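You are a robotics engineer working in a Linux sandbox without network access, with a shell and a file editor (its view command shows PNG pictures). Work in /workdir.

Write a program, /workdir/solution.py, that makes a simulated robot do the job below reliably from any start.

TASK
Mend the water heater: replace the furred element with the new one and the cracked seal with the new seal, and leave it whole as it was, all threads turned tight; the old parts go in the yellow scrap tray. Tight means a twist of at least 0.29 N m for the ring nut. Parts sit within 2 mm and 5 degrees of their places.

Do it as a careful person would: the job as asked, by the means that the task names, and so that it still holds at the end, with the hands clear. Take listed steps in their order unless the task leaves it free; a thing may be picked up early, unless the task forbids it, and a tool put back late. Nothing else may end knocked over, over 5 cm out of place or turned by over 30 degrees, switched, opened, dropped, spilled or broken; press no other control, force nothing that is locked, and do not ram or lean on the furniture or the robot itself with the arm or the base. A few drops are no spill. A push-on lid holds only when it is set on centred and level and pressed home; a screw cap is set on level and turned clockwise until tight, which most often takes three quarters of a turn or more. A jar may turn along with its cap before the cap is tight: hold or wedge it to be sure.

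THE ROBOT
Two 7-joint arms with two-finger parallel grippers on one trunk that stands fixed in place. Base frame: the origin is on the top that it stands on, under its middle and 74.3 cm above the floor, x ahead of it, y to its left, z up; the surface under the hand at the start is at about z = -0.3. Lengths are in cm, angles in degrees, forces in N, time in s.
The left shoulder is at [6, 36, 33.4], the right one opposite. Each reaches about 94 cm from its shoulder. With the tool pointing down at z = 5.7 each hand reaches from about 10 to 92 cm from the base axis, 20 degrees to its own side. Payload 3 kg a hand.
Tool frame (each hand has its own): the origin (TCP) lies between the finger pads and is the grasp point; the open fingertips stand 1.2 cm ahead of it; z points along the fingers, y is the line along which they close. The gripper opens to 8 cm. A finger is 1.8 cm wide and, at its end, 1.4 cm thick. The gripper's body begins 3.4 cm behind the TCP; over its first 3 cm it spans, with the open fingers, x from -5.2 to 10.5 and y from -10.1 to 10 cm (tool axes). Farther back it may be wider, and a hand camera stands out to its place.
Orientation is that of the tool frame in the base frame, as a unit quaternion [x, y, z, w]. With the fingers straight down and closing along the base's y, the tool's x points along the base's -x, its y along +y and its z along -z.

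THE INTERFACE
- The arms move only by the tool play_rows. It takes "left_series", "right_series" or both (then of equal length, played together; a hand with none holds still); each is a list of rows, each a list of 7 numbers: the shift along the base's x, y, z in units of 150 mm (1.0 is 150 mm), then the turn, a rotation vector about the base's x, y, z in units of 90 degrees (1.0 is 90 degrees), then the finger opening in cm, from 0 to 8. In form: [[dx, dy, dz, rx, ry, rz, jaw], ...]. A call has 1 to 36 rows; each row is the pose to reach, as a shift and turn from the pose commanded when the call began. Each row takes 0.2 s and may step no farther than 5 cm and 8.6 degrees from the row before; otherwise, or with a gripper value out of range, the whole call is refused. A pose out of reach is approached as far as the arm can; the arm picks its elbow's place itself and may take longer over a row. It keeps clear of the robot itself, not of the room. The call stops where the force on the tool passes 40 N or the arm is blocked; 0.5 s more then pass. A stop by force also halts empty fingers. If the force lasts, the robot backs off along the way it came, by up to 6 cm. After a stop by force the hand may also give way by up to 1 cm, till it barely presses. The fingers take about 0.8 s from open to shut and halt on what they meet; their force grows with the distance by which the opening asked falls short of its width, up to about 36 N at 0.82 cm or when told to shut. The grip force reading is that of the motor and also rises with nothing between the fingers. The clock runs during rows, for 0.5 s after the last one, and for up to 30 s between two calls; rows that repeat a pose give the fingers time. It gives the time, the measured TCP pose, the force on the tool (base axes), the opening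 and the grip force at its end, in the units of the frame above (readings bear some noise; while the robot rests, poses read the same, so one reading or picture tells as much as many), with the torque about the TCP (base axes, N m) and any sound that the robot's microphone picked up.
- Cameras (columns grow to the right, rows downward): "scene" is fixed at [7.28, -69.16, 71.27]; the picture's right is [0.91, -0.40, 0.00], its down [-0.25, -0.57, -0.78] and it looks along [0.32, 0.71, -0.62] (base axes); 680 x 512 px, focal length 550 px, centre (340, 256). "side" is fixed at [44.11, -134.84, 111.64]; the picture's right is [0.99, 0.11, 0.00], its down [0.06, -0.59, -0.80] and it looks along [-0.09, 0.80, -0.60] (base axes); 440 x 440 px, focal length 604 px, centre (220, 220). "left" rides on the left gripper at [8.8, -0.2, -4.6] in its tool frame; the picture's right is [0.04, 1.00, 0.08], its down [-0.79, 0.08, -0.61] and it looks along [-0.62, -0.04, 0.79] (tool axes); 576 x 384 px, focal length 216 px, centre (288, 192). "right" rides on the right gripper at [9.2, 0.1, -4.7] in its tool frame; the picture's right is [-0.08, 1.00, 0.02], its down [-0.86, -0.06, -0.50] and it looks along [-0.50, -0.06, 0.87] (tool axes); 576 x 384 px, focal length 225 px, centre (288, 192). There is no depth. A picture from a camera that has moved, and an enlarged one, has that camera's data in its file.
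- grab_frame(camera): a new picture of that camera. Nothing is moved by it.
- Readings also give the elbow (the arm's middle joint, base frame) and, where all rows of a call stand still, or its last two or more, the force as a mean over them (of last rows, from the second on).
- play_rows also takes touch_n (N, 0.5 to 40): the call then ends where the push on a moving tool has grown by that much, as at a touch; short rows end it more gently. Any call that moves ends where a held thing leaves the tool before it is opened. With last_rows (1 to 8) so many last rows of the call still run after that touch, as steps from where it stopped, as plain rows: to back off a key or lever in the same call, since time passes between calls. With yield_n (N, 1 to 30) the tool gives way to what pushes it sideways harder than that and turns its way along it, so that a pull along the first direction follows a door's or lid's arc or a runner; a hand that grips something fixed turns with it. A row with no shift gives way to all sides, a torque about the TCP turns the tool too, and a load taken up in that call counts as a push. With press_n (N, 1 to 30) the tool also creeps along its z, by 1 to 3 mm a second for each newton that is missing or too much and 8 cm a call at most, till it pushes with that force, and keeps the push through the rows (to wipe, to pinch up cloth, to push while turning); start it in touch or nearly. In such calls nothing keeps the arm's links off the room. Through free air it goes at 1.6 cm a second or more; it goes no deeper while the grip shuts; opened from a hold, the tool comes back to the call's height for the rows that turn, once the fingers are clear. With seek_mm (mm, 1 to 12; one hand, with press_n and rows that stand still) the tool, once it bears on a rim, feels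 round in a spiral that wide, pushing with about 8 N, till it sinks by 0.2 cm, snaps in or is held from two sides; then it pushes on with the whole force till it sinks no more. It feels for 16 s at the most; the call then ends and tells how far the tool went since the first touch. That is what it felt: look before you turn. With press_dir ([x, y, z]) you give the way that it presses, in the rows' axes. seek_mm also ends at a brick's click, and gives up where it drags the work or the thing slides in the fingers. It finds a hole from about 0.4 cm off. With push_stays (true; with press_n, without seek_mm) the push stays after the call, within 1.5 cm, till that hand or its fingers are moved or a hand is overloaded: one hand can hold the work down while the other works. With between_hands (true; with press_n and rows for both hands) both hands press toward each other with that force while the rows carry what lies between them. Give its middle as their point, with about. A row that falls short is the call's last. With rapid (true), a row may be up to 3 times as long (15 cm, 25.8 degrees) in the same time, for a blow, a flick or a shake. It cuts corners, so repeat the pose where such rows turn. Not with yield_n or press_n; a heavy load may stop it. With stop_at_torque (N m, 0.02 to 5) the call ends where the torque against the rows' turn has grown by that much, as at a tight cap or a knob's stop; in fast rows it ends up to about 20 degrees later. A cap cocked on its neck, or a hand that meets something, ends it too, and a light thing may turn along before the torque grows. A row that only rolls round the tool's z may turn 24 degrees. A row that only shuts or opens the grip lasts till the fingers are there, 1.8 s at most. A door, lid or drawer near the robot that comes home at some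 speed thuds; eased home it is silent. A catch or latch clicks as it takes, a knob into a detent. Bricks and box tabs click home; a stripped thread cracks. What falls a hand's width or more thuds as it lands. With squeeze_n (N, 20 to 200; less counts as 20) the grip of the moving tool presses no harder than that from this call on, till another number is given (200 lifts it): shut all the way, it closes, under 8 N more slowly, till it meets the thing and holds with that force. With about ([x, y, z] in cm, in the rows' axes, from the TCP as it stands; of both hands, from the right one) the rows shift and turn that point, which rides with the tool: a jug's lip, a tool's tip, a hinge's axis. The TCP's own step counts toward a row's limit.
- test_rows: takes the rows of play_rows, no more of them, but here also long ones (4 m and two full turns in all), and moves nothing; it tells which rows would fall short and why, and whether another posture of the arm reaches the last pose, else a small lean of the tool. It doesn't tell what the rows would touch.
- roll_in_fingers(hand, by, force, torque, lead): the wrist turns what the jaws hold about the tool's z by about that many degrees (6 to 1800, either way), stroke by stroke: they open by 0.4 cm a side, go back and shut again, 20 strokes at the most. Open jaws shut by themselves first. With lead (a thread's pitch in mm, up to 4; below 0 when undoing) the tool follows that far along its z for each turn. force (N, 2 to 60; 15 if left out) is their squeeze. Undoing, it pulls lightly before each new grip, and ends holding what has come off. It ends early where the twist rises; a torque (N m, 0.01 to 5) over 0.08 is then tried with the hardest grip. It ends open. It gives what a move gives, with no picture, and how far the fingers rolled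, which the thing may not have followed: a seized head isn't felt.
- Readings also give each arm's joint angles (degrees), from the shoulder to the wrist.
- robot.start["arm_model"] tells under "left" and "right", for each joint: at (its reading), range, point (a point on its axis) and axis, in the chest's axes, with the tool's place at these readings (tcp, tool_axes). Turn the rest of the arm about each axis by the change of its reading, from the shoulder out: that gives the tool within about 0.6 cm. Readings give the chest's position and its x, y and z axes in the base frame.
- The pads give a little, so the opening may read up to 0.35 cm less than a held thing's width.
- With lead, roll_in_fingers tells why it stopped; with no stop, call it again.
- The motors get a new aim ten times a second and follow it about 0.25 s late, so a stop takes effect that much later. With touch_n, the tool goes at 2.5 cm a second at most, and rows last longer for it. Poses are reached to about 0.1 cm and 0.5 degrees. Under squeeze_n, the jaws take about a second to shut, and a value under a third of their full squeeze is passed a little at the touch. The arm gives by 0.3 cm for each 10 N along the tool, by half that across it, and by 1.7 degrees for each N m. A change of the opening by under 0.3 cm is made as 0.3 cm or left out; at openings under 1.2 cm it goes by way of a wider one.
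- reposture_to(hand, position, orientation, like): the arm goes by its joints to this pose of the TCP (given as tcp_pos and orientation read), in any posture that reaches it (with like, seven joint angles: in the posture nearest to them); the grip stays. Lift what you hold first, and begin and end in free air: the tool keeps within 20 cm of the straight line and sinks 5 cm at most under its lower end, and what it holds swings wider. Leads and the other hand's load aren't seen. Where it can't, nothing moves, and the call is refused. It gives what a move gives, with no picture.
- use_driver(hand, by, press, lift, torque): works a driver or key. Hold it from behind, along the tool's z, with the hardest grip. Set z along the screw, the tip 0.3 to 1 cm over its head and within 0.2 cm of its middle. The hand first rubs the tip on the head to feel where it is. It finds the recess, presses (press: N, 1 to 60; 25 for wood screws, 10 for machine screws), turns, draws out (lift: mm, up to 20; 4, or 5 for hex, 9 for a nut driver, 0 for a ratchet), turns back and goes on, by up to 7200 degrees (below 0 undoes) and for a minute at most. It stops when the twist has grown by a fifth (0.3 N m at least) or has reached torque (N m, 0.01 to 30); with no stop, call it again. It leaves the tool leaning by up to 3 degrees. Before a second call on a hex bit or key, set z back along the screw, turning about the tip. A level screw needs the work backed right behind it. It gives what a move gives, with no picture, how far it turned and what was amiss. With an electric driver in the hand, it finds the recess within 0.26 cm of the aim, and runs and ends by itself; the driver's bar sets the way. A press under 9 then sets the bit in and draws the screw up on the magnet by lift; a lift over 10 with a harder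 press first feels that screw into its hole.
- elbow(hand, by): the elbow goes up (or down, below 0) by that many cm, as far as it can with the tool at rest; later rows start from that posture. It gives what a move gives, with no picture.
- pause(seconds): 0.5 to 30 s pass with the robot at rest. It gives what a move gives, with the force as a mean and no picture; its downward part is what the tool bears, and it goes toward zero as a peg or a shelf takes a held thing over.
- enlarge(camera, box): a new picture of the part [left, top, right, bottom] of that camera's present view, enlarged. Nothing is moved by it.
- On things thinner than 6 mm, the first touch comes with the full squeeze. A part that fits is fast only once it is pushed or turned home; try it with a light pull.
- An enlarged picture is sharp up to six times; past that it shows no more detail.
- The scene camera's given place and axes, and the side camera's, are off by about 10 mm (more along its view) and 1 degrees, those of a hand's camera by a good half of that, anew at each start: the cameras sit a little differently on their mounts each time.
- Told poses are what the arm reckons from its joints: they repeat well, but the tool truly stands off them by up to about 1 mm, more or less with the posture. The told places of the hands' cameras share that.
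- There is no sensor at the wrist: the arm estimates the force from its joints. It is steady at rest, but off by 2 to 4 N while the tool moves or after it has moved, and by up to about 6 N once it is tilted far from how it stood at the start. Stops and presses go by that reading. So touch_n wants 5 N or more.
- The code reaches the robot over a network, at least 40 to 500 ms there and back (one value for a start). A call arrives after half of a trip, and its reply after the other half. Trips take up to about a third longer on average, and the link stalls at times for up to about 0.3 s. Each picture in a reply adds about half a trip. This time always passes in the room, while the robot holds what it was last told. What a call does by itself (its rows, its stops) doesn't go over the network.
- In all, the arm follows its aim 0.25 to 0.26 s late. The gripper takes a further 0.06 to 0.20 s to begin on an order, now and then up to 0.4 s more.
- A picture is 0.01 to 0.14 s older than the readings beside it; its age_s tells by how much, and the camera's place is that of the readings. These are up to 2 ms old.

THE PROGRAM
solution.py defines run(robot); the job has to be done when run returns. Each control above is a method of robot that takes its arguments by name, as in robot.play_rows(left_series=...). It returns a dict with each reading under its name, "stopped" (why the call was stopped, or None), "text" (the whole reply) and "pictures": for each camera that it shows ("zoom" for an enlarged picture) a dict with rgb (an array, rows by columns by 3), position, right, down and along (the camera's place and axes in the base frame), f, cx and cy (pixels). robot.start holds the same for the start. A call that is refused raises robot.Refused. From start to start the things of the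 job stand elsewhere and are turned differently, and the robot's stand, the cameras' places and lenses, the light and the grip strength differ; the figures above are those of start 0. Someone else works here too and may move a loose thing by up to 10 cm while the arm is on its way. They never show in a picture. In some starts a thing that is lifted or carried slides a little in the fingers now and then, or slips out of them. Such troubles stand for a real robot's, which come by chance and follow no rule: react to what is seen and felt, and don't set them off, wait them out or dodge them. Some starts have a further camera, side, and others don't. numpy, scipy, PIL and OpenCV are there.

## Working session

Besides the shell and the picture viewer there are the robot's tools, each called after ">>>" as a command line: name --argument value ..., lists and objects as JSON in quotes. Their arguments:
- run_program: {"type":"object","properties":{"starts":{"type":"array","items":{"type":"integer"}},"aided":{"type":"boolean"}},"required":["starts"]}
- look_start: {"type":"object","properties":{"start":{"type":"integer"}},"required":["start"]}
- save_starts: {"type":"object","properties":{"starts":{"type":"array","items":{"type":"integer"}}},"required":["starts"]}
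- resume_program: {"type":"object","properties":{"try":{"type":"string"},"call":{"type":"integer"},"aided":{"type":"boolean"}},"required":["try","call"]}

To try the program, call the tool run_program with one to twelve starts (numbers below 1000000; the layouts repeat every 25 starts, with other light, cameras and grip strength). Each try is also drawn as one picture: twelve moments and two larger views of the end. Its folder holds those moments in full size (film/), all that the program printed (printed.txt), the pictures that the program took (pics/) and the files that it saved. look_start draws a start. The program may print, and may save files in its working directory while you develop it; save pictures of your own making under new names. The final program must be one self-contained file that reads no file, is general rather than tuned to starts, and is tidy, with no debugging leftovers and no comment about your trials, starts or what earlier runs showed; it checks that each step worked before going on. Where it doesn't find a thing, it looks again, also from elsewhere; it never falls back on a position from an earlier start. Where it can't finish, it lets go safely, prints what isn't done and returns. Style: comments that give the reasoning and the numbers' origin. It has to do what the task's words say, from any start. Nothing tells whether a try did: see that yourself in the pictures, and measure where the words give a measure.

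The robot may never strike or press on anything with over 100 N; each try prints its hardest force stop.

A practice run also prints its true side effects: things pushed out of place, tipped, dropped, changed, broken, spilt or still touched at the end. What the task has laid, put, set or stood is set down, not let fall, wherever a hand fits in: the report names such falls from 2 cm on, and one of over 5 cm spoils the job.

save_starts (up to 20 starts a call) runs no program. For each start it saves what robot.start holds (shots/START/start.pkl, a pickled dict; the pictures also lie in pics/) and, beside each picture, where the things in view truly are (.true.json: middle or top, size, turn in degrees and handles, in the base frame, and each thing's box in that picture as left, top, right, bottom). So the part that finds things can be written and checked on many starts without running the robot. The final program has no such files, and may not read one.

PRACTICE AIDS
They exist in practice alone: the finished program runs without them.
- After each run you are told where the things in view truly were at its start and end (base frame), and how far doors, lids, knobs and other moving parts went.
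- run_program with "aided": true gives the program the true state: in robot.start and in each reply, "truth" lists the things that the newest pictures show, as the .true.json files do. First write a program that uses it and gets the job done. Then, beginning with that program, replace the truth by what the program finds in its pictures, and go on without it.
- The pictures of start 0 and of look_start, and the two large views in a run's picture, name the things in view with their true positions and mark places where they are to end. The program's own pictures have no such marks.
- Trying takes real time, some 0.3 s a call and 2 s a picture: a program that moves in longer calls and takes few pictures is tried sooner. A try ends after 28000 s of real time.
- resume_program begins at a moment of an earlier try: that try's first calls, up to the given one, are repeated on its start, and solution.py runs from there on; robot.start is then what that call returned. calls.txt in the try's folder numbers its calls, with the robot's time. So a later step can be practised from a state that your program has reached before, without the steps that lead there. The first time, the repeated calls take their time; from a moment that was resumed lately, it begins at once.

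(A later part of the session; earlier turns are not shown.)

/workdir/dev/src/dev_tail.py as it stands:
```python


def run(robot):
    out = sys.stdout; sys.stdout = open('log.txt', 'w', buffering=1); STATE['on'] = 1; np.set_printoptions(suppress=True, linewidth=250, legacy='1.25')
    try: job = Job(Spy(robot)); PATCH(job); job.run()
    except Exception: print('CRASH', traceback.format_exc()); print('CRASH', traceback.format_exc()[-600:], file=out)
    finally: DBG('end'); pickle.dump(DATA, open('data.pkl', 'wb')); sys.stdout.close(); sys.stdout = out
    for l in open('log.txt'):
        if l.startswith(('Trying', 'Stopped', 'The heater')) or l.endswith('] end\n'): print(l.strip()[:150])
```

```bash
cd /workdir && cat dev/src/e_bench.py
```

```text
# ----------------------------------------------------------------------------
# What is known about the bench
# ----------------------------------------------------------------------------

# Shares of a thing's outline that lie on edges. In plain sight about nine tenths do;
# laid over other things, about half can be made to.
LIKELY, SEEN, SURE = 0.55, 0.62, 0.8

Sighting = namedtuple('Sighting', 'pose size shares')


class Thing:
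    """Something that stands flat on the bench: its looks, its bulk and where it was last seen."""

    SPREADS = (1, 1, 0, 0, 0, 5)  # how far a first guess at its pose may be off
    SMALL = False                 # whether it takes an enlarged picture to be sure of it

    def __init__(self, name, shape, solids, step, yaws=(0,), stretches=()):
        self.name, self.shape, self.solids = name, shape, solids
        self.step, self.yaws = step, yaws                # how finely the bench is searched for it
        self.stretches = np.reshape(stretches, (-1, 3))  # the ways in which its size is unknown
        self.pose, self.size, self.middle, self.found = None, np.ones(3), 0.0, False

    @property
    def frame(self):
        return self.pose @ grown(self.size)

    def rests(self):
        """The ways it may lie on a level surface, in groups, the likeliest first."""
        return [[turn(yaw * Z) for yaw in self.yaws]]

    def measure(self, pose, views, reach):
        """Refines a guess at its pose that is right within reach."""
        def guess(numbers):
            return nudged(pose, numbers, self.middle), self.size * (1 + numbers[6:] @ self.stretches)

        def to_cameras(numbers):
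            better, size = guess(numbers)
            return np.linalg.inv([view.pose for view in views]) @ better @ grown(size)

        spreads = self.SPREADS + (0.05,) * len(self.stretches)
        numbers, shares = fit(self.shape, views, to_cameras, spreads, np.geomspace(reach, 0.1, 8))
        return Sighting(*guess(numbers), shares)

    def accept(self, sighting):
        self.pose, self.size, self.found = sighting.pose, sighting.size, True
        CHECK(self, sighting)  # DEV

    def shows_in(self, view):
        """Whether a view shows it where it was last seen."""
        to_camera = np.linalg.inv(view.pose) @ self.frame
        return Sight(view, self.shape, to_camera, 0.2).share(to_camera) > SEEN


class Part(Thing):
    """A round part of the heater. Each kind states:

    LATHES   its shape
    SEAT     the height of its foot in the heater
    SLEEVE   how far it slides into or over the heater on the way there
    WIDTH    what the fingers read when they hold it; OPENING, how far they open for it
    RESTS    the leans at which it may come to lie; STAGES, those at which it may be set down
    grips()  the TCP's height over its foot and distance from its axis, the best first
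    """

    SPREADS = (0.5, 0.5, 0.5, 4, 4, 0)
    SMALL = True

    def __init__(self, name, size):
        drums = [(lathe.corners[:, 0].max(), lathe.corners[:, 1].min(), lathe.corners[:, 1].max())
                 for lathe in self.LATHES]
        super().__init__(name, Shape(self.LATHES), [Solid.drum(*drum) for drum in drums], step=0.4)
        self.scale, self.size = size, np.full(3, size)
        self.hull = size * np.concatenate([spokes(12) * drum[0] + z * Z for drum in drums for z in drum[1:]] + [[0 * Z]])
        self.middle = self.hull[:, 2].max() / 2

    def resting(self, tip):
        """Its pose when it leans by tip and touches a level surface, with its middle over the origin."""
        pose = turn(tip * Y) @ shift(-self.middle * Z)
        return shift(-carry(pose, self.hull)[:, 2].min() * Z) @ pose

    def rests(self):
        return [[turn(yaw * Z) @ self.resting(tip) for yaw in range(0, 360, 12 if tip % 180 else 360)]
                for tip in self.RESTS]

    def locate(self, views, guesses=()):
        """Measures it close to its last pose, or else to one of the guesses. Returns whether it is there."""
        sightings = [self.measure(self.pose, views, 0.6)]
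        if sightings[0].shares[-1] < SURE:
            frames = [shift(height * Z) @ pose @ grown(self.size)
                      for pose in (self.pose, *guesses) for height in (-1, -0.5, 0, 0.5)]
            sightings += [self.measure(frame @ grown(1 / self.size), views, 0.8)
                          for frame in sweep(self.shape, frames, views[-1:], 1.5, 0.2)[:3]]
        best = max(sightings, key=lambda sighting: sighting.shares[-1])
        if best.shares[-1] > SEEN:
            self.accept(best)
        else: DBG('  not located', self.name, best.shares, place_of(best.pose))  # DEV
        return best.shares[-1] > SEEN

    def grasps(self):
        """Rows of cost, a label shared by grasps that differ only by a turn about its axis, and tool pose."""
        level = heading(self.pose[2]) if 20 < lean(self.pose) < 160 else 0  # this yaw closes the fingers level
        rows = []
        for (rank, (height, aside)), tilt in itertools.product(enumerate(self.grips()), range(-180, 180, 10)):
            grip = pointing_down(height * Z, level, tilt) @ shift(aside * Y)
            for yaw in range(0, 360, 15):
                tool = self.pose @ turn(yaw * Z) @ grip
                slant = 180 - lean(tool)
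                if slant < 58 and abs(tool[2, 1]) < (0.35 if level == 0 else 0.1):
                    rows.append((slant / 4 + rank, (rank, tilt), tool))
        return rows

    def fills(self, gap):
        """Whether the fingers' gap fits it: the pads give by up to 0.35 cm, and its width varies round it."""
        return abs(gap - self.WIDTH * self.scale) < min(0.4, self.WIDTH / 2)


class Nut(Part):
    LATHES, SEAT, SLEEVE, WIDTH, OPENING = [NUT_BODY], NUT_SEAT, 6.0, 5.75, 8.0
    # It falls onto its foot from a lean of 20 degrees, and onto its side from 100.
    RESTS, STAGES = (0, 180, 90, 20, 160), (0, 10, 20, 90, 100)

    def grips(self):
        # On the heater the element's pins stand SLEEVE over the nut's foot, and the gripper's
        # body, 3.4 cm behind the TCP, has to stay 0.45 cm above them.
        return [(self.SLEEVE * self.scale - 2.95, 0), (1.7, 0), (0.5, 0)]


class Element(Part):
    LATHES, SEAT, SLEEVE, WIDTH, OPENING = [COIL, FLANGE, HEAD], ELEMENT_SEAT, 7.9, 2.72, 5.5
    # Lying, it rests on its flange and its tip, 85 degrees from upright, unless one end is propped up.
    RESTS, STAGES = (0, 85, 70, 100), (0, 85)

    def grips(self):
        return [(10.3 * self.scale, 0)]  # the head, with the fingertips 0.7 cm above the flange

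    def find_pins(self, views):
        """Turns its pose about its axis till the y axis runs through the two pins."""
        pins = Shape(PINS, spacing=0.1)
        frames = [self.frame @ turn(yaw * Z) for yaw in range(-90, 90, 6)]
        frame = max(frames, key=lambda each: match(pins, each, views, np.zeros((1, 3)), 0.06)[0])
        from_base = np.linalg.inv([view.pose for view in views])
        numbers, shares = fit(pins, views, lambda trial: from_base @ nudged(frame, trial),
                              (0.03, 0.03, 0.03, 0, 0, 5), (0.12, 0.08, 0.05, 0.05))
        self.pose = frame @ turn(numbers[3:]) @ grown(1 / self.size)
        CHECK(self, Sighting(self.pose, self.size, shares), 'pins')  # DEV


class Seal(Part):
    LATHES, SEAT, SLEEVE, WIDTH, OPENING = [SEAL_BODY], SEAL_SEAT, 0.3, 0.43, 1.8
    RESTS, STAGES = (0, 25, 45), (0,)

    def grips(self):
        # By its wall, so that it stays round, with the fingertips 0.3 or 0.5 cm above its foot:
        # the heater's spigot stands 0.3 cm high inside it.
        return [(FINGERTIP + over, side * 2.17 * self.scale) for over in (0.3, 0.5) for side in (1, -1)]


class Bench:
    """The things on the bench, and the room that they leave."""

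    def __init__(self):
        self.heater = Thing('heater', WHOLE_HEATER, HEATER_SOLIDS, 1.0, range(-60, 61, 10))  # open side to the robot
        self.leaflet = Thing('leaflet', LEAFLET, LEAFLET_SOLIDS, 1.0, range(-40, 41, 5), [(1, 1, 1)])
        self.wall = Thing('wall', WALL_FOOT, [Solid([-X], [0])], 1.0, range(-20, 21, 2))
        self.tray = Thing('scrap tray', TRAY, TRAY_SOLIDS, 1.0, range(0, 180, 8), [X, Y])
        self.stand = Thing('element stand', STAND, STAND_SOLIDS, 0.5, stretches=[(1, 1, 1)])
        self.level = 0.0  # the robot stands on the bench, so this is right within a centimetre
        self.parts, self.stack = [], []  # all five parts; those in the heater, in the order they go in

    def stock(self):
        """Adds the parts. They are made for this heater, so they share its size."""
        size = self.heater.size[0]
        self.nut = Nut('ring nut', size)
        self.old_seal, self.new_seal = Seal('cracked seal', size), Seal('new seal', size)
        self.old_element, self.new_element = Element('furred element', size), Element('new element', size)
        self.stack = [self.old_seal, self.old_element, self.nut]
        self.parts = self.stack + [self.new_seal, self.new_element]
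        for part in self.stack:
            part.pose, part.found = self.seat(part), True

    def seat(self, part):
        return self.heater.pose @ shift(part.SEAT * part.scale * Z)

    def loose_things(self):
        return [self.leaflet, self.tray, self.stand] + [part for part in self.parts if part not in self.stack]

    def heater_shape(self):
        if not self.parts or self.nut in self.stack:
            return WHOLE_HEATER
        return heater_shape(NECK, *[lathe.raised(part.SEAT) for part in self.stack for lathe in part.LATHES])

    def solids(self, without=None):
        """All that stands on the bench, the robot's camera mast and the feet of its arms included."""
        things = [self.heater, self.leaflet, self.wall, self.tray, self.stand] + self.parts
        return ROBOT_SOLIDS + [solid.at(thing.frame) for thing in things if thing.found and thing is not without
                               for solid in thing.solids]

    def haunts(self, thing):
        """Where to look for a thing, the likeliest places first: poses, and how far round them."""
        rests = thing.rests()
        floor = self.level + (0.3 if thing.SMALL else 0)  # a part may lie in the tray or on the heater's plate
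        if thing is self.wall:  # it is beyond the hands' starting places
            yield [shift((80, y, floor)) @ rest for y in (-25, 25) for rest in rests[0]], 20
            return
        if thing.SMALL and not any(type(part) is type(thing) for part in self.stack):
            yield [shift(height * Z) @ self.seat(thing) for height in np.arange(0, thing.SLEEVE + 0.5, 0.5)], 1.5
        if thing.pose is not None:
            for group in rests:
                yield [shift((*thing.pose[:2, 3], floor)) @ rest for rest in group], 15
        for group in rests[:3]:  # all that the arms reach, in squares of 24 cm
            yield [shift((x, y, floor)) @ rest for x in (14, 38, 62) for y in range(-48, 49, 24) for rest in group], 12

    def free_places(self, part, tips, shoulders):
        """Rows of cost and pose for a part on the bare bench: roomy, near the heater, in easy reach."""
        ticks = np.arange(-27, 28, 3)
        spots = place_of(self.heater.pose) + [(x, y, 0) for x in ticks for y in ticks]
        room = np.min([solid.distance(spots + 0.3 * Z) for solid in self.solids(without=part)], axis=0)
        costs = 2 * np.maximum(0, 10 - room) + 0.1 * length(spots - place_of(self.heater.pose))
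        for shoulder in shoulders:  # an arm is at ease from 36 to 68 cm out
            costs += 0.5 * np.maximum(0, abs(length((spots - shoulder)[:, :2]) - 52) - 16)
        best = [index for index in np.argsort(costs) if room[index] > max(part.middle, 3) + 1][:10]
        places = []
        for index, tip, yaw in itertools.product(best, tips, range(0, 360, 20)):
            # A part laid down is to be taken again from its upper end, so that end should face the robot.
            facing = abs(wrap(yaw - 180)) / 10 if tip > 45 else tip
            places.append((costs[index] + facing, shift(spots[index]) @ turn(yaw * Z) @ part.resting(tip)))
        return places

    def tray_places(self, part, tip):
        """Rows of cost and pose for a part wholly on the tray's floor, which ends 1.5 cm inside its rim."""
        half = TRAY_HALF * self.tray.size[:2] - 1.5
        shares = np.linspace(-1, 1, 5)
        places = []
        for x, y, yaw in itertools.product(shares, shares, range(0, 360, 20)):
            pose = shift((*(half - 2.7) * (x, y), TRAY_FLOOR)) @ turn(yaw * Z) @ part.resting(tip)
            if (np.abs(carry(pose, part.hull)[:, :2]) < half).all():
                places.append((np.hypot(x, y), self.tray.pose @ pose))
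        return places
```

```bash
cd /workdir && cat dev/src/f_pilot.py
```

```text
# ----------------------------------------------------------------------------
# Getting about. One arm works at a time, with the other raised out of its way.
# ----------------------------------------------------------------------------

# A way to grip a part or to set it down: the poses that the tool and the part then have.
Choice = namedtuple('Choice', 'cost arm tool place label')


class Pilot:
    """Chooses where a hand can work without touching anything, and takes it there."""

    def __init__(self, robot, bench):
        self.bench = bench
        self.arms = [Arm(robot, 'right'), Arm(robot, 'left')]
        self.load, self.in_hand = None, None  # the part that the hand holds, and its pose in the tool frame

    def use(self, arm):
        """Makes an arm the working one. The other points ahead, above the working wrist's highest reach."""
        for other in self.arms:
            if other is not arm and not other.parked:
                other.rise(max(0, 42 - other.pose[2, 3]), pace=4)
                other.move(pointing_down(other.shoulder + (40, 0, 50), tilt=-70), pace=4)
                other.parked = True
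        self.arm = arm

    def obstacles(self, arm):
        """The bench, all on it, and the shoulders: the working one swings about, the idle one lies across."""
        shoulders = [(Solid.drum(13, -12, 12) if other is arm else Solid.box((-7, -12.5, -12), (7, 12.5, 27)))
                     .at(shift(other.shoulder)) for other in self.arms]
        return [Solid([Z], [self.bench.level])] + self.bench.solids(without=self.load) + shoulders

    def crowding(self, part, choice, forearm, solids):
        """What it costs to work so near to things; infinite where the hand would touch one."""
        arm, tool = choice.arm, choice.tool
        middle = carry(choice.place, part.middle * Z)
        fingers = carry(tool, arm.finger_points(part.OPENING))
        groups = [carry(tool, arm.body_points), fingers, fingers + 0.7 * Z, forearm,
                  np.linspace(place_of(tool @ arm.mount) + CLOSE * Z, middle + Z, 30),
                  np.r_[np.linspace(middle - 15 * Z, middle + 15 * Z, 120),
                        np.linspace(place_of(choice.place), 2 * middle - place_of(choice.place), 40)]]
        distances = np.array([solid.distance(np.concatenate(groups)) for solid in solids])
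        starts = np.cumsum([0] + [len(group) for group in groups[:-1]])
        body, tips, flanks, links, sight, core = np.minimum.reduceat(distances, starts, axis=1).T
        # The part and what it rests on are measured to a millimetre, the rest only to about half a centimetre.
        apart = core > 0
        if min(body.min(), tips.min()) < 0.1 or body[apart].min() < 0.6 or links.min() < 6:
            return np.inf
        return (3 * max(0, 3 - body[apart].min()) ** 2 + 20 * max(0, 0.9 - flanks[apart].min()) ** 2
                + 15 * (sight[apart].min() < 0))

    def rank(self, part, choices):
        """Yields the choices that are in reach and clear, the best first."""
        queue = []
        for arm in self.arms:
            own = [choice for choice in choices if choice.arm is arm]
            if not own:
                continue
            solids = self.obstacles(arm)
            for choice, joints, points, spare in zip(own, *arm.postures([choice.tool for choice in own])):
                roll = abs(joints[6] - arm.joint_ranges[6].mean())
                if spare > 2 and roll < 135:  # the controller's own choice of elbow takes up to 30 degrees of roll
                    strain = 0.5 * max(0, 20 - spare) + roll / 100 + 3 * (arm is not self.arm)
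                    forearm = np.linspace(points[3], points[5], 6)
                    queue.append((choice.cost + strain, len(queue), choice, (forearm, solids)))
        heapq.heapify(queue)
        while queue:  # clearances take time, so they are worked out only for choices that come to the top
            cost, order, choice, unchecked = heapq.heappop(queue)
            if unchecked:
                heapq.heappush(queue, (cost + self.crowding(part, choice, *unchecked), order, choice, None))
            elif cost < np.inf:
                yield choice._replace(cost=cost)

    def placings(self, part, arm, in_hand, places):
        """Yields the ways for an arm that holds a part so to set it on one of the places, the best first."""
        grip = np.linalg.inv(in_hand)
        choices = [Choice(cost, arm, place @ grip, place, None) for cost, place in places]
        return self.rank(part, [choice for choice in choices if lean(choice.tool) > 105])

    def pickings(self, part, places):
        """Yields the ways to grip a part from which the same hand can set it on one of the places."""
        choices = [Choice(cost, arm, tool, part.pose, label) for cost, label, tool in part.grasps() for arm in self.arms]
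        leads_there = {}
        for choice in self.rank(part, choices):
            key = choice.arm, choice.label
            if key not in leads_there:
                in_hand = np.linalg.inv(choice.tool) @ part.pose
                leads_there[key] = any(self.placings(part, choice.arm, in_hand, places))
            if leads_there[key]:
                yield choice

    def route(self, goal):
        """Poses that lead straight up, across at the lowest height that clears everything, and straight down."""
        arm = self.arm
        if length((goal - arm.pose)[:2, 3]) < 2 and length(turn_between(arm.pose, goal)) < 10:
            return arm.path(arm.pose, goal, 2.5)
        solids = self.obstacles(arm)
        points = np.r_[arm.body_points, arm.finger_points(arm.jaw)]
        if self.load:
            points = np.r_[points, carry(self.in_hand, self.load.hull)]
        hang = max(pose[2, 3] - carry(pose, points)[:, 2].min() for pose in (arm.pose, goal))
        routes = []
        # From the height of a standing element, which someone may have moved into the way, to over the leaflet.
        for height in self.bench.level + hang + np.arange(14.5, 36, 3):
            first, last = (shift(max(0, height - pose[2, 3]) * Z) @ pose for pose in (arm.pose, goal))
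            across = arm.path(first, last, 2.5 if self.load else 4)
            swept = np.concatenate([carry(pose, points) for pose in across[::2]])
            room = min(2.0, *(solid.distance(swept).min() for solid in solids))
            routes.append((room - height / 100, arm.path(arm.pose, first, 2.5) + across + arm.path(last, goal, 2.5)))
            if room == 2.0:
                break
        if room < 2: DBG('   route room', round(room, 1))  # DEV
        return max(routes, key=lambda route: route[0])[1]

    def travel(self, goal):
        self.arm.follow(self.route(goal))

    def hover_over(self, tool, height):
        """Goes to a height over a tool pose, if the robot agrees that it can get there and down."""
        above = shift(height * Z) @ tool
        route = self.route(above)
        possible = self.arm.can_follow(route + self.arm.path(above, tool, 3))
        if possible:
            self.arm.follow(route)
        return possible


# ----------------------------------------------------------------------------
# Finding things
# ----------------------------------------------------------------------------

# Places of the right hand's camera, and yaws of its tool, from which it overlooks all that the arms
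# reach; the left hand's are their mirror images. Between them the first four see every side of the
# heater and of the leaflet. The rest serve for looking again from elsewhere.
STATIONS = [((26, -16, 55), 0), ((26, 12, 55), 0), ((41, 14, 58), 180), ((54, -10, 52), 180),
            ((44, -30, 46), 120), ((40, 0, 46), 90), ((38, 18, 46), 30), ((22, 0, 42), 0)]


class Scout:
    """Finds things with the working hand's camera, and keeps what is known of the bench up to date."""

    def __init__(self, pilot, bench):
        self.pilot, self.bench = pilot, bench

    def overlook(self, place, yaw):
        """A whole picture from a station. The camera looks 15 degrees off the vertical, away from the fingers."""
        arm = self.pilot.arm
        side = -np.sign(arm.shoulder[1])
        tool = pointing_down((0, 0, 0), side * yaw, lean(arm.mount) - 15)
        self.pilot.travel(shift(np.multiply(place, (1, side, 1)) - place_of(tool @ arm.mount)) @ tool)
        return look(arm)

    def explore(self):
        """The first look round. The heater comes first, since it serves to calibrate the camera."""
        bench, views = self.bench, []
        self.pilot.use(self.pilot.arm)
        self.pilot.arm.rise(max(0, 42 - self.pilot.arm.pose[2, 3]))  # nothing is known yet, so keep well above it all
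        for station in STATIONS:
            views.append(self.overlook(*station))
            if len(views) >= 4 and self.find_heater(views[-4:]):
                break
        else:
            raise GiveUp('the heater is nowhere to be seen')
        for thing in (bench.leaflet, bench.wall):
            self.find(thing, views)
        self.calibrate()
        self.survey(bench.loose_things(), views)

    def find_heater(self, views):
        heater, arm = self.bench.heater, self.pilot.arm
        poses, reach = next(self.bench.haunts(heater))
        fits = [self.fit_heater(pose, views, 1.5) for pose in sweep(heater.shape, poses, views, reach, heater.step)[:10]]
        sighting, camera_error = max(fits, key=lambda each: each[0].shares.mean())
        DBG('  heater', np.round([each[0].shares.mean() for each in fits], 2))  # DEV
        if sighting.shares.mean() > SEEN:
            heater.accept(sighting)
            arm.camera_error, self.bench.level = camera_error, heater.pose[2, 3]
        return heater.found

    def fit_heater(self, pose, views, reach):
        """Fits the heater's pose and size, and how the camera truly sits: about 0.5 cm and 0.5 degrees off."""
        def guess(numbers):
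            camera_error = self.pilot.arm.camera_error @ shift(numbers[7:10]) @ turn(numbers[10:])
            return nudged(pose, numbers), self.bench.heater.size * (1 + numbers[6]), camera_error

        def to_cameras(numbers):
            better, size, camera_error = guess(numbers)
            return np.linalg.inv([view.told @ camera_error for view in views]) @ better @ grown(size)

        spreads = (1, 1, 0.6, 0, 0, 5, 0.04, 0.4, 0.4, 0.7, 0.5, 0.5, 0.5)
        numbers, shares = fit(self.bench.heater_shape(), views, to_cameras, spreads, np.geomspace(reach, 0.1, 12))
        better, size, camera_error = guess(numbers)
        return Sighting(better, size, shares), camera_error

    def calibrate(self):
        """Looks at the heater from all round. It is bolted down, so the views agree on it only once
        the camera's seat is known. They come nearer as its place grows surer."""
        bench, arm, views = self.bench, self.pilot.arm, []
        for yaw, tilt, height in ((70, 10, 20), (-10, 25, 12), (120, 0, 7), (40, 0, 12), (-60, 0, 6),
                                  (-100, 20, 20), (-130, -10, 9)):
            neck = carry(bench.heater.frame, SEAL_SEAT * Z)
            self.pilot.travel(pointing_down(neck + height * Z, arm.middle_yaw(neck) + np.sign(arm.easy_yaw) * yaw, tilt))
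            views.append(look(arm, bench.heater_shape(), bench.heater.frame))
            if len(views) > 1:
                sighting, arm.camera_error = self.fit_heater(bench.heater.pose, views, 1.2)
                bench.heater.accept(sighting)
        if sighting.shares.mean() < SEEN:
            raise Setback('the views of the heater do not agree')
        arm.calibrated, bench.level = True, bench.heater.pose[2, 3]
        if not bench.parts:
            bench.stock()
            bench.old_element.find_pins(views)

    def survey(self, things, views=(), enough=4):
        """Goes round the stations till each thing has been seen where it was or, once there are
        enough views to search, found anew."""
        views = list(views)
        missing = list(things)
        for station in [None] * bool(views) + STATIONS[len(views) if len(views) >= 4 else 0:]:
            if station:
                views.append(self.overlook(*station))
            missing = [thing for thing in missing if not (thing.found and thing.shows_in(views[-1]))]
            DBG('  survey', len(views), [thing.name for thing in missing])  # DEV
            if len(views) >= enough:
                for thing in missing:
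                    thing.found = False
                missing = [thing for thing in missing if not self.find(thing, views[-4:])]
            if not missing:
                return

    def find(self, thing, views):
        """Searches the views for a thing, away from all that is already found."""
        for poses, reach in self.bench.haunts(thing):
            taken = self.bench.solids(without=thing) if reach > 2 else []
            frames = sweep(thing.shape, [pose @ grown(thing.size) for pose in poses], views, reach, thing.step, taken)
            sightings = [thing.measure(frame @ grown(1 / thing.size), views, 2.5 * thing.step) for frame in frames[:8]]
            sightings.sort(key=lambda sighting: -mostly(sighting.shares))
            DBG('  find', thing.name, reach, [(round(mostly(s.shares), 2), np.round(place_of(s.pose)).tolist()) for s in sightings[:3]])  # DEV
            for sighting in sightings[:2]:
                share = mostly(sighting.shares)
                if thing.SMALL and share > LIKELY:
                    close = look(self.pilot.arm, thing.shape, sighting.pose @ grown(sighting.size))
                    sighting = thing.measure(sighting.pose, views + [close], 0.6)
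                    share = sighting.shares[-1]
                    DBG('    zoom', round(share, 2))  # DEV
                if share > SEEN:
                    thing.accept(sighting)
                    return True
        return False
```

```bash
cd /workdir && cat dev/src/g_job.py; cat dev/build.py dev/dev_head.py dev/dev_tail.py 2>/dev/null; ls dev dev/src runs
```

```text
# ----------------------------------------------------------------------------
# The job
# ----------------------------------------------------------------------------

HOVER, CLOSE = 9.0, 3.5  # heights over a grip from which the part is measured: the two views lie 15 degrees apart
ATTEMPTS = 8             # for each step; turning a part upright takes up to three of them
STROKE = 220             # of the wrist's 330 degrees; the rest is left to the elbow's drift
PITCH, THREAD = 0.3, 1.1  # the neck's thread: the distance between its turns, and its length
TIGHT = 0.45             # N m: the 0.29 asked for, and half as much again for the reading's noise


class Job:
    def __init__(self, robot):
        self.robot = robot
        self.bench = Bench()
        self.pilot = Pilot(robot, self.bench)
        self.scout = Scout(self.pilot, self.bench)
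        self.pin_yaw = 0.0  # how the old element's pins stood in the heater

    @property
    def arm(self):
        return self.pilot.arm

    def run(self):
        bench = self.bench
        steps = [('find the heater and the parts', self.look_round),
                 ('take the ring nut off', lambda: self.transfer(bench.nut, self.bench_places)),
                 ('put the furred element in the tray', lambda: self.transfer(bench.old_element, self.tray_places)),
                 ('put the cracked seal in the tray', lambda: self.transfer(bench.old_seal, self.tray_places)),
                 ('fit the new seal', lambda: self.transfer(bench.new_seal, self.heater_places)),
                 ('fit the new element', lambda: self.transfer(bench.new_element, self.heater_places)),
                 ('screw the ring nut on tight', lambda: self.transfer(bench.nut, self.heater_places))]
        try:
            while steps:
                self.persist(*steps[0])
                steps.pop(0)
            print('The heater is mended, and the old parts are in the tray.')
        except GiveUp as reason:
            print(f'Stopped: {reason}. Not done: ' + '; '.join(name for name, _ in steps) + '.')
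        self.withdraw()

    def persist(self, name, attempt):
        """Repeats an attempt at a step till it says that the step is done."""
        for _ in range(ATTEMPTS):
            DBG('==', name)  # DEV
            try:
                if attempt():
                    return
            except (Setback, self.robot.Refused) as setback:
                print(f'Trying again to {name}: {setback}.')
                self.recover()
        raise GiveUp(f'no attempt to {name} worked')

    def look_round(self):
        self.scout.explore()
        self.pin_yaw = turn_between(self.bench.heater.pose, self.bench.old_element.pose)[2]
        for thing in (self.bench.tray, self.bench.new_seal, self.bench.new_element):
            self.require(thing)  # better not to open the heater than to leave it open
        return True

    @staticmethod
    def require(thing):
        if not thing.found:
            raise GiveUp(f'the {thing.name} is nowhere to be seen')

    def transfer(self, part, places):
        """Takes a part to one of its places or, where no single grip leads there, to a place on the
        bench from which the next attempt stands a better chance. Returns whether it has arrived."""
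        goals = [places, self.bench_places, self.turning_places]
        if not self.pilot.load:
            self.scout.survey(self.bench.loose_things())
            self.require(part)
            self.pick(part, goals)
        return self.put(part, goals) == places

    # -- where parts go: rows of cost and pose ---------------------------------

    def bench_places(self, part):
        tips = [tip for tip in part.STAGES if tip < 45]
        return self.bench.free_places(part, tips, [arm.shoulder for arm in self.pilot.arms])

    def turning_places(self, part):
        tips = [tip for tip in part.STAGES if tip > 45]
        return self.bench.free_places(part, tips, [arm.shoulder for arm in self.pilot.arms])

    def tray_places(self, part):
        """An element stands taller than the gripper clears, so it has to leave room to put the seal in after it."""
        bench = self.bench
        self.require(bench.tray)
        places = [place for tip in part.STAGES for place in bench.tray_places(part, tip)]
        if bench.old_seal not in bench.stack or part is bench.old_seal:
            return places
        height, aside = bench.old_seal.grips()[-1]
        in_hand = np.linalg.inv(pointing_down(height * Z) @ shift(aside * Y))
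        ways = self.pilot.placings(bench.old_seal, self.arm, in_hand, bench.tray_places(bench.old_seal, 0))
        hands = [carry(way.tool, self.arm.body_points[::3])[:, :2] for way in itertools.islice(ways, 150)]
        if not hands:
            return places
        room = functools.cache(lambda x, y: length(np.array(hands) - (x, y)).min(axis=1).max())
        return [(cost + 5 * max(0, 5 - room(*pose[:2, 3].round(1))) ** 2, pose) for cost, pose in places]

    def heater_places(self, part):
        """The nut starts on top of its thread. The element's pins are to stand as the old ones did."""
        seat = shift(THREAD * part.scale * Z * isinstance(part, Nut)) @ self.bench.seat(part)
        held_element = isinstance(self.pilot.load, Element)  # its pins are found only as it is picked up
        return [(0, seat @ turn((self.pin_yaw + yaw) * Z)) for yaw in range(0, 360, 180 if held_element else 20)]

    # -- picking up and setting down ---------------------------------------------

    def approach(self, choices, height):
        """Takes a hand to a height over the best choice that it can reach. Returns that choice, if any."""
        best = list(itertools.islice(choices, 20))
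        for choice in sorted(best, key=lambda each: each.arm is not best[0].arm):
            self.pilot.use(choice.arm)
            if not choice.arm.calibrated:
                self.scout.calibrate()
            if self.pilot.hover_over(choice.tool, height):
                DBG('  go', choice.arm.name, np.round(place_of(choice.tool), 1), [np.round(v) for v in choice.arm.yaw_and_swing(choice.tool)], 'cost %.1f' % choice.cost, choice.label)  # DEV
                return choice
        return None

    def pick(self, part, goals):
        for places in goals:
            choice = self.approach(self.pilot.pickings(part, places(part)), HOVER)
            if choice:
                break
        else:
            raise GiveUp(f'no hand can get at the {part.name}')
        arm, grip, views = self.arm, np.linalg.inv(choice.place) @ choice.tool, []
        arm.set_jaw(part.OPENING)
        for height in (HOVER, CLOSE):
            arm.move(shift(height * Z) @ part.pose @ grip, pace=2)
            views.append(look(arm, part.shape, part.frame))
            if not part.locate(views):
                self.lose(part)
                raise Setback(f'the {part.name} is not where it was')
            if length(place_of(part.pose @ grip - choice.tool)) > 1 or length(turn_between(choice.place, part.pose)) > 8:
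                raise Setback(f'the {part.name} lies otherwise than the grip was chosen for')
        if isinstance(part, Element) and lean(part.pose) < 10:
            tool = part.pose @ grip
            part.find_pins(views)
            grip = np.linalg.inv(part.pose) @ tool

        on_heater = length((part.pose - self.bench.seat(part))[:2, 3]) < 1
        if on_heater and isinstance(part, Nut):
            self.unscrew(part)
        else:
            tool = part.pose @ grip
            if self.lower(tool, 0.5) > 0.3:
                raise Setback(f'the fingers met something on the way down to the {part.name}')
            self.shut_on(part)
        self.pilot.load, self.pilot.in_hand = part, np.linalg.inv(arm.pose) @ part.pose
        if part in self.bench.stack:
            self.bench.stack.remove(part)
        # A part that snags is let be rather than dragged: none of them weighs a quarter of this pull.
        if arm.rise(2 + part.SLEEVE * part.scale * on_heater, pace=0.5, touch_n=25):
            raise Setback(f'the {part.name} does not come free')
        self.check_load()

    def shut_on(self, part):
        self.arm.set_jaw(0)
        if not part.fills(self.arm.gap):
            raise Setback(f'the fingers shut to {self.arm.gap} cm, which is not the {part.name}')

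    def check_load(self):
        """Measures how the part now lies in the fingers. It may have slid, or swung about their closing line."""
        pilot, arm, part = self.pilot, self.arm, self.pilot.load
        part.pose = arm.pose @ pilot.in_hand
        swings = [arm.pose @ turn(angle * Y) @ pilot.in_hand for angle in range(-48, 49, 8)]
        if not part.locate([look(arm, part.shape, part.frame)], swings):
            raise Setback(f'the {part.name} is not to be seen in the fingers')
        DBG('   in hand', np.round(place_of(np.linalg.inv(arm.pose) @ part.pose - pilot.in_hand), 2), np.round(turn_between(pilot.in_hand, np.linalg.inv(arm.pose) @ part.pose), 1))  # DEV
        pilot.in_hand = np.linalg.inv(arm.pose) @ part.pose

    def lower(self, tool, pace, beyond=0.0, slack=0.3):
        """Goes down to a tool pose, or beyond it, till something bears the hand. Returns the height left.

        The force reading jumps when the arm sets off, so a touch more than slack
        above the pose counts only when it comes again at the same height."""
        arm, last = self.arm, np.inf
        while True:
            touched = arm.move(shift(-beyond * Z) @ tool, pace, touch_n=TOUCH_N)
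            left = arm.pose[2, 3] - tool[2, 3]
            DBG('   lower', touched, round(left, 2))  # DEV
            if not touched or left < slack or left > last - 0.2:
                return left
            last = left
            arm.move(shift((left + 0.5) * Z) @ tool)

    def put(self, part, goals):
        """Sets the held part on the first kind of place that can be reached, and returns that kind."""
        pilot, arm, bench = self.pilot, self.arm, self.bench
        for places in goals:
            depth = part.SLEEVE * part.scale if places == self.heater_places else 0
            choice = self.approach(pilot.placings(part, arm, pilot.in_hand, places(part)), max(depth + 3, HOVER))
            if choice:
                break
        else:
            raise GiveUp(f'there is no place to set the {part.name} down')
        if places == self.tray_places:
            before = bench.tray.pose
            self.scout.survey([bench.tray], [look(arm)], enough=1)
            if not bench.tray.found or length(place_of(bench.tray.pose - before)) > 1:
                raise Setback('the tray has been moved')
        for height in (depth + 3, depth + 0.7):
            arm.move(shift(height * Z) @ choice.place @ np.linalg.inv(pilot.in_hand), pace=1.5)
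            self.check_load()
        tool = choice.place @ np.linalg.inv(pilot.in_hand)
        if length(place_of(tool - choice.tool)) > 1 or length(turn_between(choice.tool, tool)) > 8:
            raise Setback(f'the {part.name} has slid in the fingers')
        arm.move(shift((depth + 0.6) * Z) @ tool)
        if depth > 1 and self.lower(shift(0.6 * Z) @ tool, 0.3) > 0.3 or self.lower(tool, 0.12, beyond=0.8) > 0.35:
            raise Setback(f'the {part.name} caught on something on the way down')

        pilot.load, part.pose = None, choice.place
        if places == self.heater_places and isinstance(part, Nut):
            self.screw_down(part)
        self.let_go(part)
        view = look(arm, part.shape, part.frame)
        if not part.locate([view]):
            self.lose(part)
            raise Setback(f'the {part.name} did not stay where it was put')
        if places == self.heater_places:
            self.check_seat(part, view)
        return places

    def let_go(self, part):
        self.arm.set_jaw(part.OPENING)
        self.arm.rise(5, pace=1)

    def lose(self, part):
        part.found = False
        if part in self.bench.stack:
            self.bench.stack.remove(part)

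    def check_seat(self, part, view):
        """The task allows 2 mm and 5 degrees. Seal and element may ride a little higher till the nut draws them down."""
        if isinstance(part, Element):
            part.find_pins([view])
        seat = self.bench.seat(part) @ turn(self.pin_yaw * Z)
        neck = (SEAL_SEAT - part.SEAT) * part.scale * Z
        offset = carry(part.pose, neck) - carry(seat, neck)
        twist = wrap(turn_between(seat, part.pose)[2], 180) * isinstance(part, Element)
        DBG('  seat', part.name, np.round(offset, 2), 'lean %.1f twist %.1f' % (lean(part.pose), twist))  # DEV
        if (length(offset[:2]) > 0.2 or abs(offset[2]) > (0.2 if isinstance(part, Nut) else 0.35)
                or lean(part.pose) > 6 or abs(twist) > 3):
            raise Setback(f'the {part.name} does not sit right')
        self.bench.stack.append(part)

    # -- the ring nut ------------------------------------------------------------

    def regrip(self, nut, yaw):
        """Takes a new grip on the nut, turned by yaw from the middle of the wrist's range.
        The fingers open only just enough, since they sweep all round the neck."""
        place = np.r_[self.bench.heater.pose[:2, 3], nut.pose[2, 3] + nut.grips()[0][0]]
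        tool = pointing_down(place, self.arm.middle_yaw(place) + yaw)
        self.arm.set_jaw(nut.WIDTH * nut.scale + 1.1)
        self.arm.move(shift((self.arm.pose[2, 3] - place[2]) * Z) @ tool)
        self.arm.move(tool, pace=1)
        self.shut_on(nut)

    def twist(self, nut, angle, pace, **options):
        """Turns the gripped nut along its thread. Returns whether a torque that was asked for stopped it."""
        before = self.arm.yaw_and_swing(self.arm.pose)[0]
        stopped = self.arm.roll(angle, pace, PITCH, **options)
        rise = nut.pose[2, 3] - self.bench.seat(nut)[2, 3] + PITCH * (self.arm.yaw_and_swing(self.arm.pose)[0] - before) / 360
        nut.pose = shift(np.clip(rise, 0, THREAD * nut.scale) * Z) @ self.bench.seat(nut)
        return stopped

    def unscrew(self, nut):
        """Turns the nut anticlockwise, stroke by stroke, till it follows a light pull. Ends holding it."""
        for _ in range(2 * int(THREAD / PITCH * 360 / STROKE + 1)):  # twice what the thread takes
            self.regrip(nut, -STROKE / 2)
            self.twist(nut, STROKE, 12)
            if not self.arm.rise(0.8, pace=0.1, touch_n=8):
                nut.pose = shift(0.8 * Z) @ nut.pose
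                return
        raise Setback('the ring nut does not come off')

    def screw_down(self, nut):
        """Turns the nut clockwise till it has stopped the hand three times running. A fast stroke
        is also stopped by the jolt of setting off, so only slow turns from a new grip prove it tight."""
        arm, refusals, yaw = self.arm, 0, -STROKE / 2
        for _ in range(40):
            if yaw < 20 - STROKE / 2:
                yaw = STROKE / 2
            self.regrip(nut, yaw)
            if refusals:
                stopped = self.twist(nut, -15, 1.5, stop_at_torque=TIGHT)
            else:
                stopped = self.twist(nut, -STROKE / 2 - yaw, 7, stop_at_torque=0.35)
            refusals = refusals + 1 if stopped else 0
            if refusals == 3:
                return
            yaw = arm.yaw_and_swing(arm.pose)[0] - arm.middle_yaw(place_of(arm.pose))
        raise Setback('the ring nut does not come tight')

    # -- when something has gone wrong ---------------------------------------------

    def recover(self):
        """Gets the hand clear after a setback, and notes a part that it has lost."""
        pilot, arm = self.pilot, self.arm
        arm.read(self.robot.pause(seconds=2))  # what has fallen comes to rest
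        if pilot.load and arm.gap < 0.5 * pilot.load.WIDTH:
            pilot.load.pose = arm.pose @ pilot.in_hand
            self.lose(pilot.load)
            pilot.load = None
        with contextlib.suppress(Setback):  # the next attempt starts from wherever the hand has got to
            if not pilot.load:
                arm.set_jaw(max(arm.jaw, arm.gap + 1))
            arm.rise(np.clip(self.bench.level + 25 - arm.pose[2, 3], 0, 10), pace=1)

    def withdraw(self):
        """Sets down by touch whatever is still held, and lifts the hand clear."""
        pilot, arm, part = self.pilot, self.arm, self.pilot.load
        with contextlib.suppress(Setback):
            if part:
                places = self.bench_places(part) + self.turning_places(part)
                self.approach(pilot.placings(part, arm, pilot.in_hand, places), HOVER)
                self.lower(shift((self.bench.level - arm.pose[2, 3]) * Z) @ arm.pose, 0.3)
                self.let_go(part)
            arm.rise(max(0, self.bench.level + 35 - arm.pose[2, 3]))


def run(robot):
    Job(robot).run()
"""build.py [final | patchfile]"""
import sys, re, subprocess
src = lambda n: open(f'/workdir/dev/src/{n}.py').read()
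body = ''.join(src(n) for n in ('b_motion', 'c_vision', 'd_things', 'e_bench', 'f_pilot', 'g_job'))
if sys.argv[1:2] == ['final']:
    text = ''.join(l for l in (src('a_geom') + body).splitlines(True) if not l.rstrip().endswith('# DEV'))
else:
    text = src('a_geom') + src('dev_head') + body + '\ndef PATCH(job): pass\n' + ''.join(open(f).read() for f in sys.argv[1:]) + src('dev_tail')
open('/workdir/solution.py', 'w').write(text)
subprocess.run([sys.executable, '-B', '-c', 'import solution'], cwd='/workdir'); print(len(text.splitlines()), 'lines')
dev:
base.py
build.py
cal.pkl
cal.py
collect.py
data.py
dims.py
lab.py
mont.py
src
stub.sh

dev/src:
a_geom.py
b_motion.py
c_vision.py
d_things.py
dev_head.py
dev_tail.py
e_bench.py
f_pilot.py
g_job.py
stub_job.py
stub_known.py

runs:
003_start0
004_start0
005_start0
006_start0
007_start0
008_start0
009_start0
010_start0
011_start0
012_start0
013_start0
014_start0
015_start0
016_start0
017_start0
018_start0
019_start0
020_start0
020_start9
021_start101
021_start102
021_start103
021_start104
021_start105
021_start106
021_start107
021_start108
021_start110
021_start111
021_start112
021_start113
022_start114
022_start115
022_start116
022_start117
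022_start118
022_start119
022_start120
022_start121
022_start122
022_start123
022_start124
022_start20
023_start0
024_start104
025_start104
026_start104
027_start101
027_start102
027_start103
027_start104
027_start105
027_start106
027_start107
027_start108
027_start110
027_start111
027_start112
027_start113
028_start0
028_start104
```

```bash
cd /workdir && cat dev/src/dev_head.py dev/src/dev_tail.py; cat /tmp/all.py; cat dev/mont.py
```

```text
import pickle, sys, time, traceback
DATA = []; TRUTH = {}; STATE = {'t': 0, 'all': False}
def DBG(*a): print('[%.0f %.0f]' % (STATE['t'], time.process_time()), *a)
def LOG(arm, rows, options, reply):
    odd = [l for l in reply['text'].split('\n') if 'reach' in l or 'sound' in l or 'heard' in l]
    if options or odd or reply['stopped'] or STATE['all']:
        DBG('     ', arm.name[0], reply[arm.name + '_tcp_pos'], 'F', reply[arm.name + '_force'], 'T', arm.twist, 'gap', arm.gap, reply[arm.name + '_finger_force'], np.round(arm.joints).astype(int), list(options.values()), (reply['stopped'] or '').split('): ')[-1][:22], odd or '', np.round(np.array(rows[-1][:3]) * 15, 2) if STATE['all'] else '')
def SNAP(view, picture):
    if 'on' not in STATE: return
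    small = {k: v for k, v in picture.items() if k != 'rgb'}; small['jpg'] = cv2.imencode('.jpg', np.asarray(picture['rgb'])[:, :, ::-1], [cv2.IMWRITE_JPEG_QUALITY, 97])[1]
    DATA.append(dict(tag='t%.0f' % STATE['t'], hand=view.arm.name, pic=small, tool=view.arm.pose.copy(), gap=view.arm.gap, T=dict(TRUTH), E=view.arm.camera_error.copy(), fits=[]))
def CHECK(thing, sighting, note=''):
    if 'on' not in STATE: return
    if DATA: DATA[-1]['fits'].append((thing.name, sighting.pose @ grown(sighting.size)))
    t = TRUTH.get({'heater': 'home', 'scrap tray': 'yellow scrap tray'}.get(thing.name, thing.name)); err = ''
    if t:
        c = carry(sighting.pose, np.array([9.8 * sighting.size[0], 0, 0]) if thing.name == 'leaflet' else (11.8 * sighting.size[0] if thing.name == 'heater' else thing.middle) * Z)
        err = 'ERR %s tilt %s dyaw %.1f' % (np.round(c - t.get('centre', t.get('top')), 2), t.get('tilt'), wrap(heading(sighting.pose[:3, 0]) - t['yaw'] - 90, 180))
    DBG('  saw#%d' % (len(DATA) - 1), thing.name, note, np.round(place_of(sighting.pose), 2), 'lean %.1f yaw %.1f' % (lean(sighting.pose), heading(sighting.pose[:3, 0])), 's %.3f' % sighting.size[0], np.round(sighting.shares, 2), err)
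class Spy:
    def __init__(s, robot):
        s.robot, s.start, s.Refused = robot, robot.start, robot.Refused; s.note(robot.start)
    def note(s, r):
        STATE['t'] = r.get('time', STATE['t'])
        for t in r.get('truth') or []:
            if 'centre' in t or 'top' in t and 'tray' in t['name']: TRUTH[t['name']] = t
            if t['name'] == 'ring nut' and 'centre' in t: TRUTH.setdefault('home', t)
        return r
    def __getattr__(s, name): return lambda **kw: s.note(getattr(s.robot, name)(**kw))


def run(robot):
    out = sys.stdout; sys.stdout = open('log.txt', 'w', buffering=1); STATE['on'] = 1; np.set_printoptions(suppress=True, linewidth=250, legacy='1.25')
    try: job = Job(Spy(robot)); PATCH(job); job.run()
    except Exception: print('CRASH', traceback.format_exc()); print('CRASH', traceback.format_exc()[-600:], file=out)
    finally: DBG('end'); pickle.dump(DATA, open('data.pkl', 'wb')); sys.stdout.close(); sys.stdout = out
    for l in open('log.txt'):
        if l.startswith(('Trying', 'Stopped', 'The heater')) or l.endswith('] end\n'): print(l.strip()[:150])
STATE['all'] = True
import sys,cv2,numpy as np
def mont(files,out,cols=3,w=None,labels=None):
    ims=[cv2.imread(f) if isinstance(f,str) else f for f in files]
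    if w: ims=[cv2.resize(i,(w,int(i.shape[0]*w/i.shape[1])),interpolation=cv2.INTER_AREA if w<i.shape[1] else cv2.INTER_CUBIC) for i in ims]
    H=max(i.shape[0] for i in ims);W=max(i.shape[1] for i in ims)
    rows=(len(ims)+cols-1)//cols
    M=np.zeros((rows*H,cols*W,3),np.uint8)
    for k,i in enumerate(ims):
        i=i.copy()
        lab=labels[k] if labels else (files[k][-34:] if isinstance(files[k],str) else str(k))
        cv2.putText(i,lab,(3,14),0,0.45,(0,255,255),1)
        M[k//cols*H:k//cols*H+i.shape[0],k%cols*W:k%cols*W+i.shape[1]]=i
    cv2.imwrite(out,M)
if __name__=='__main__':
    mont(sys.argv[4:],sys.argv[1],int(sys.argv[2]),int(sys.argv[3]) or None)
```

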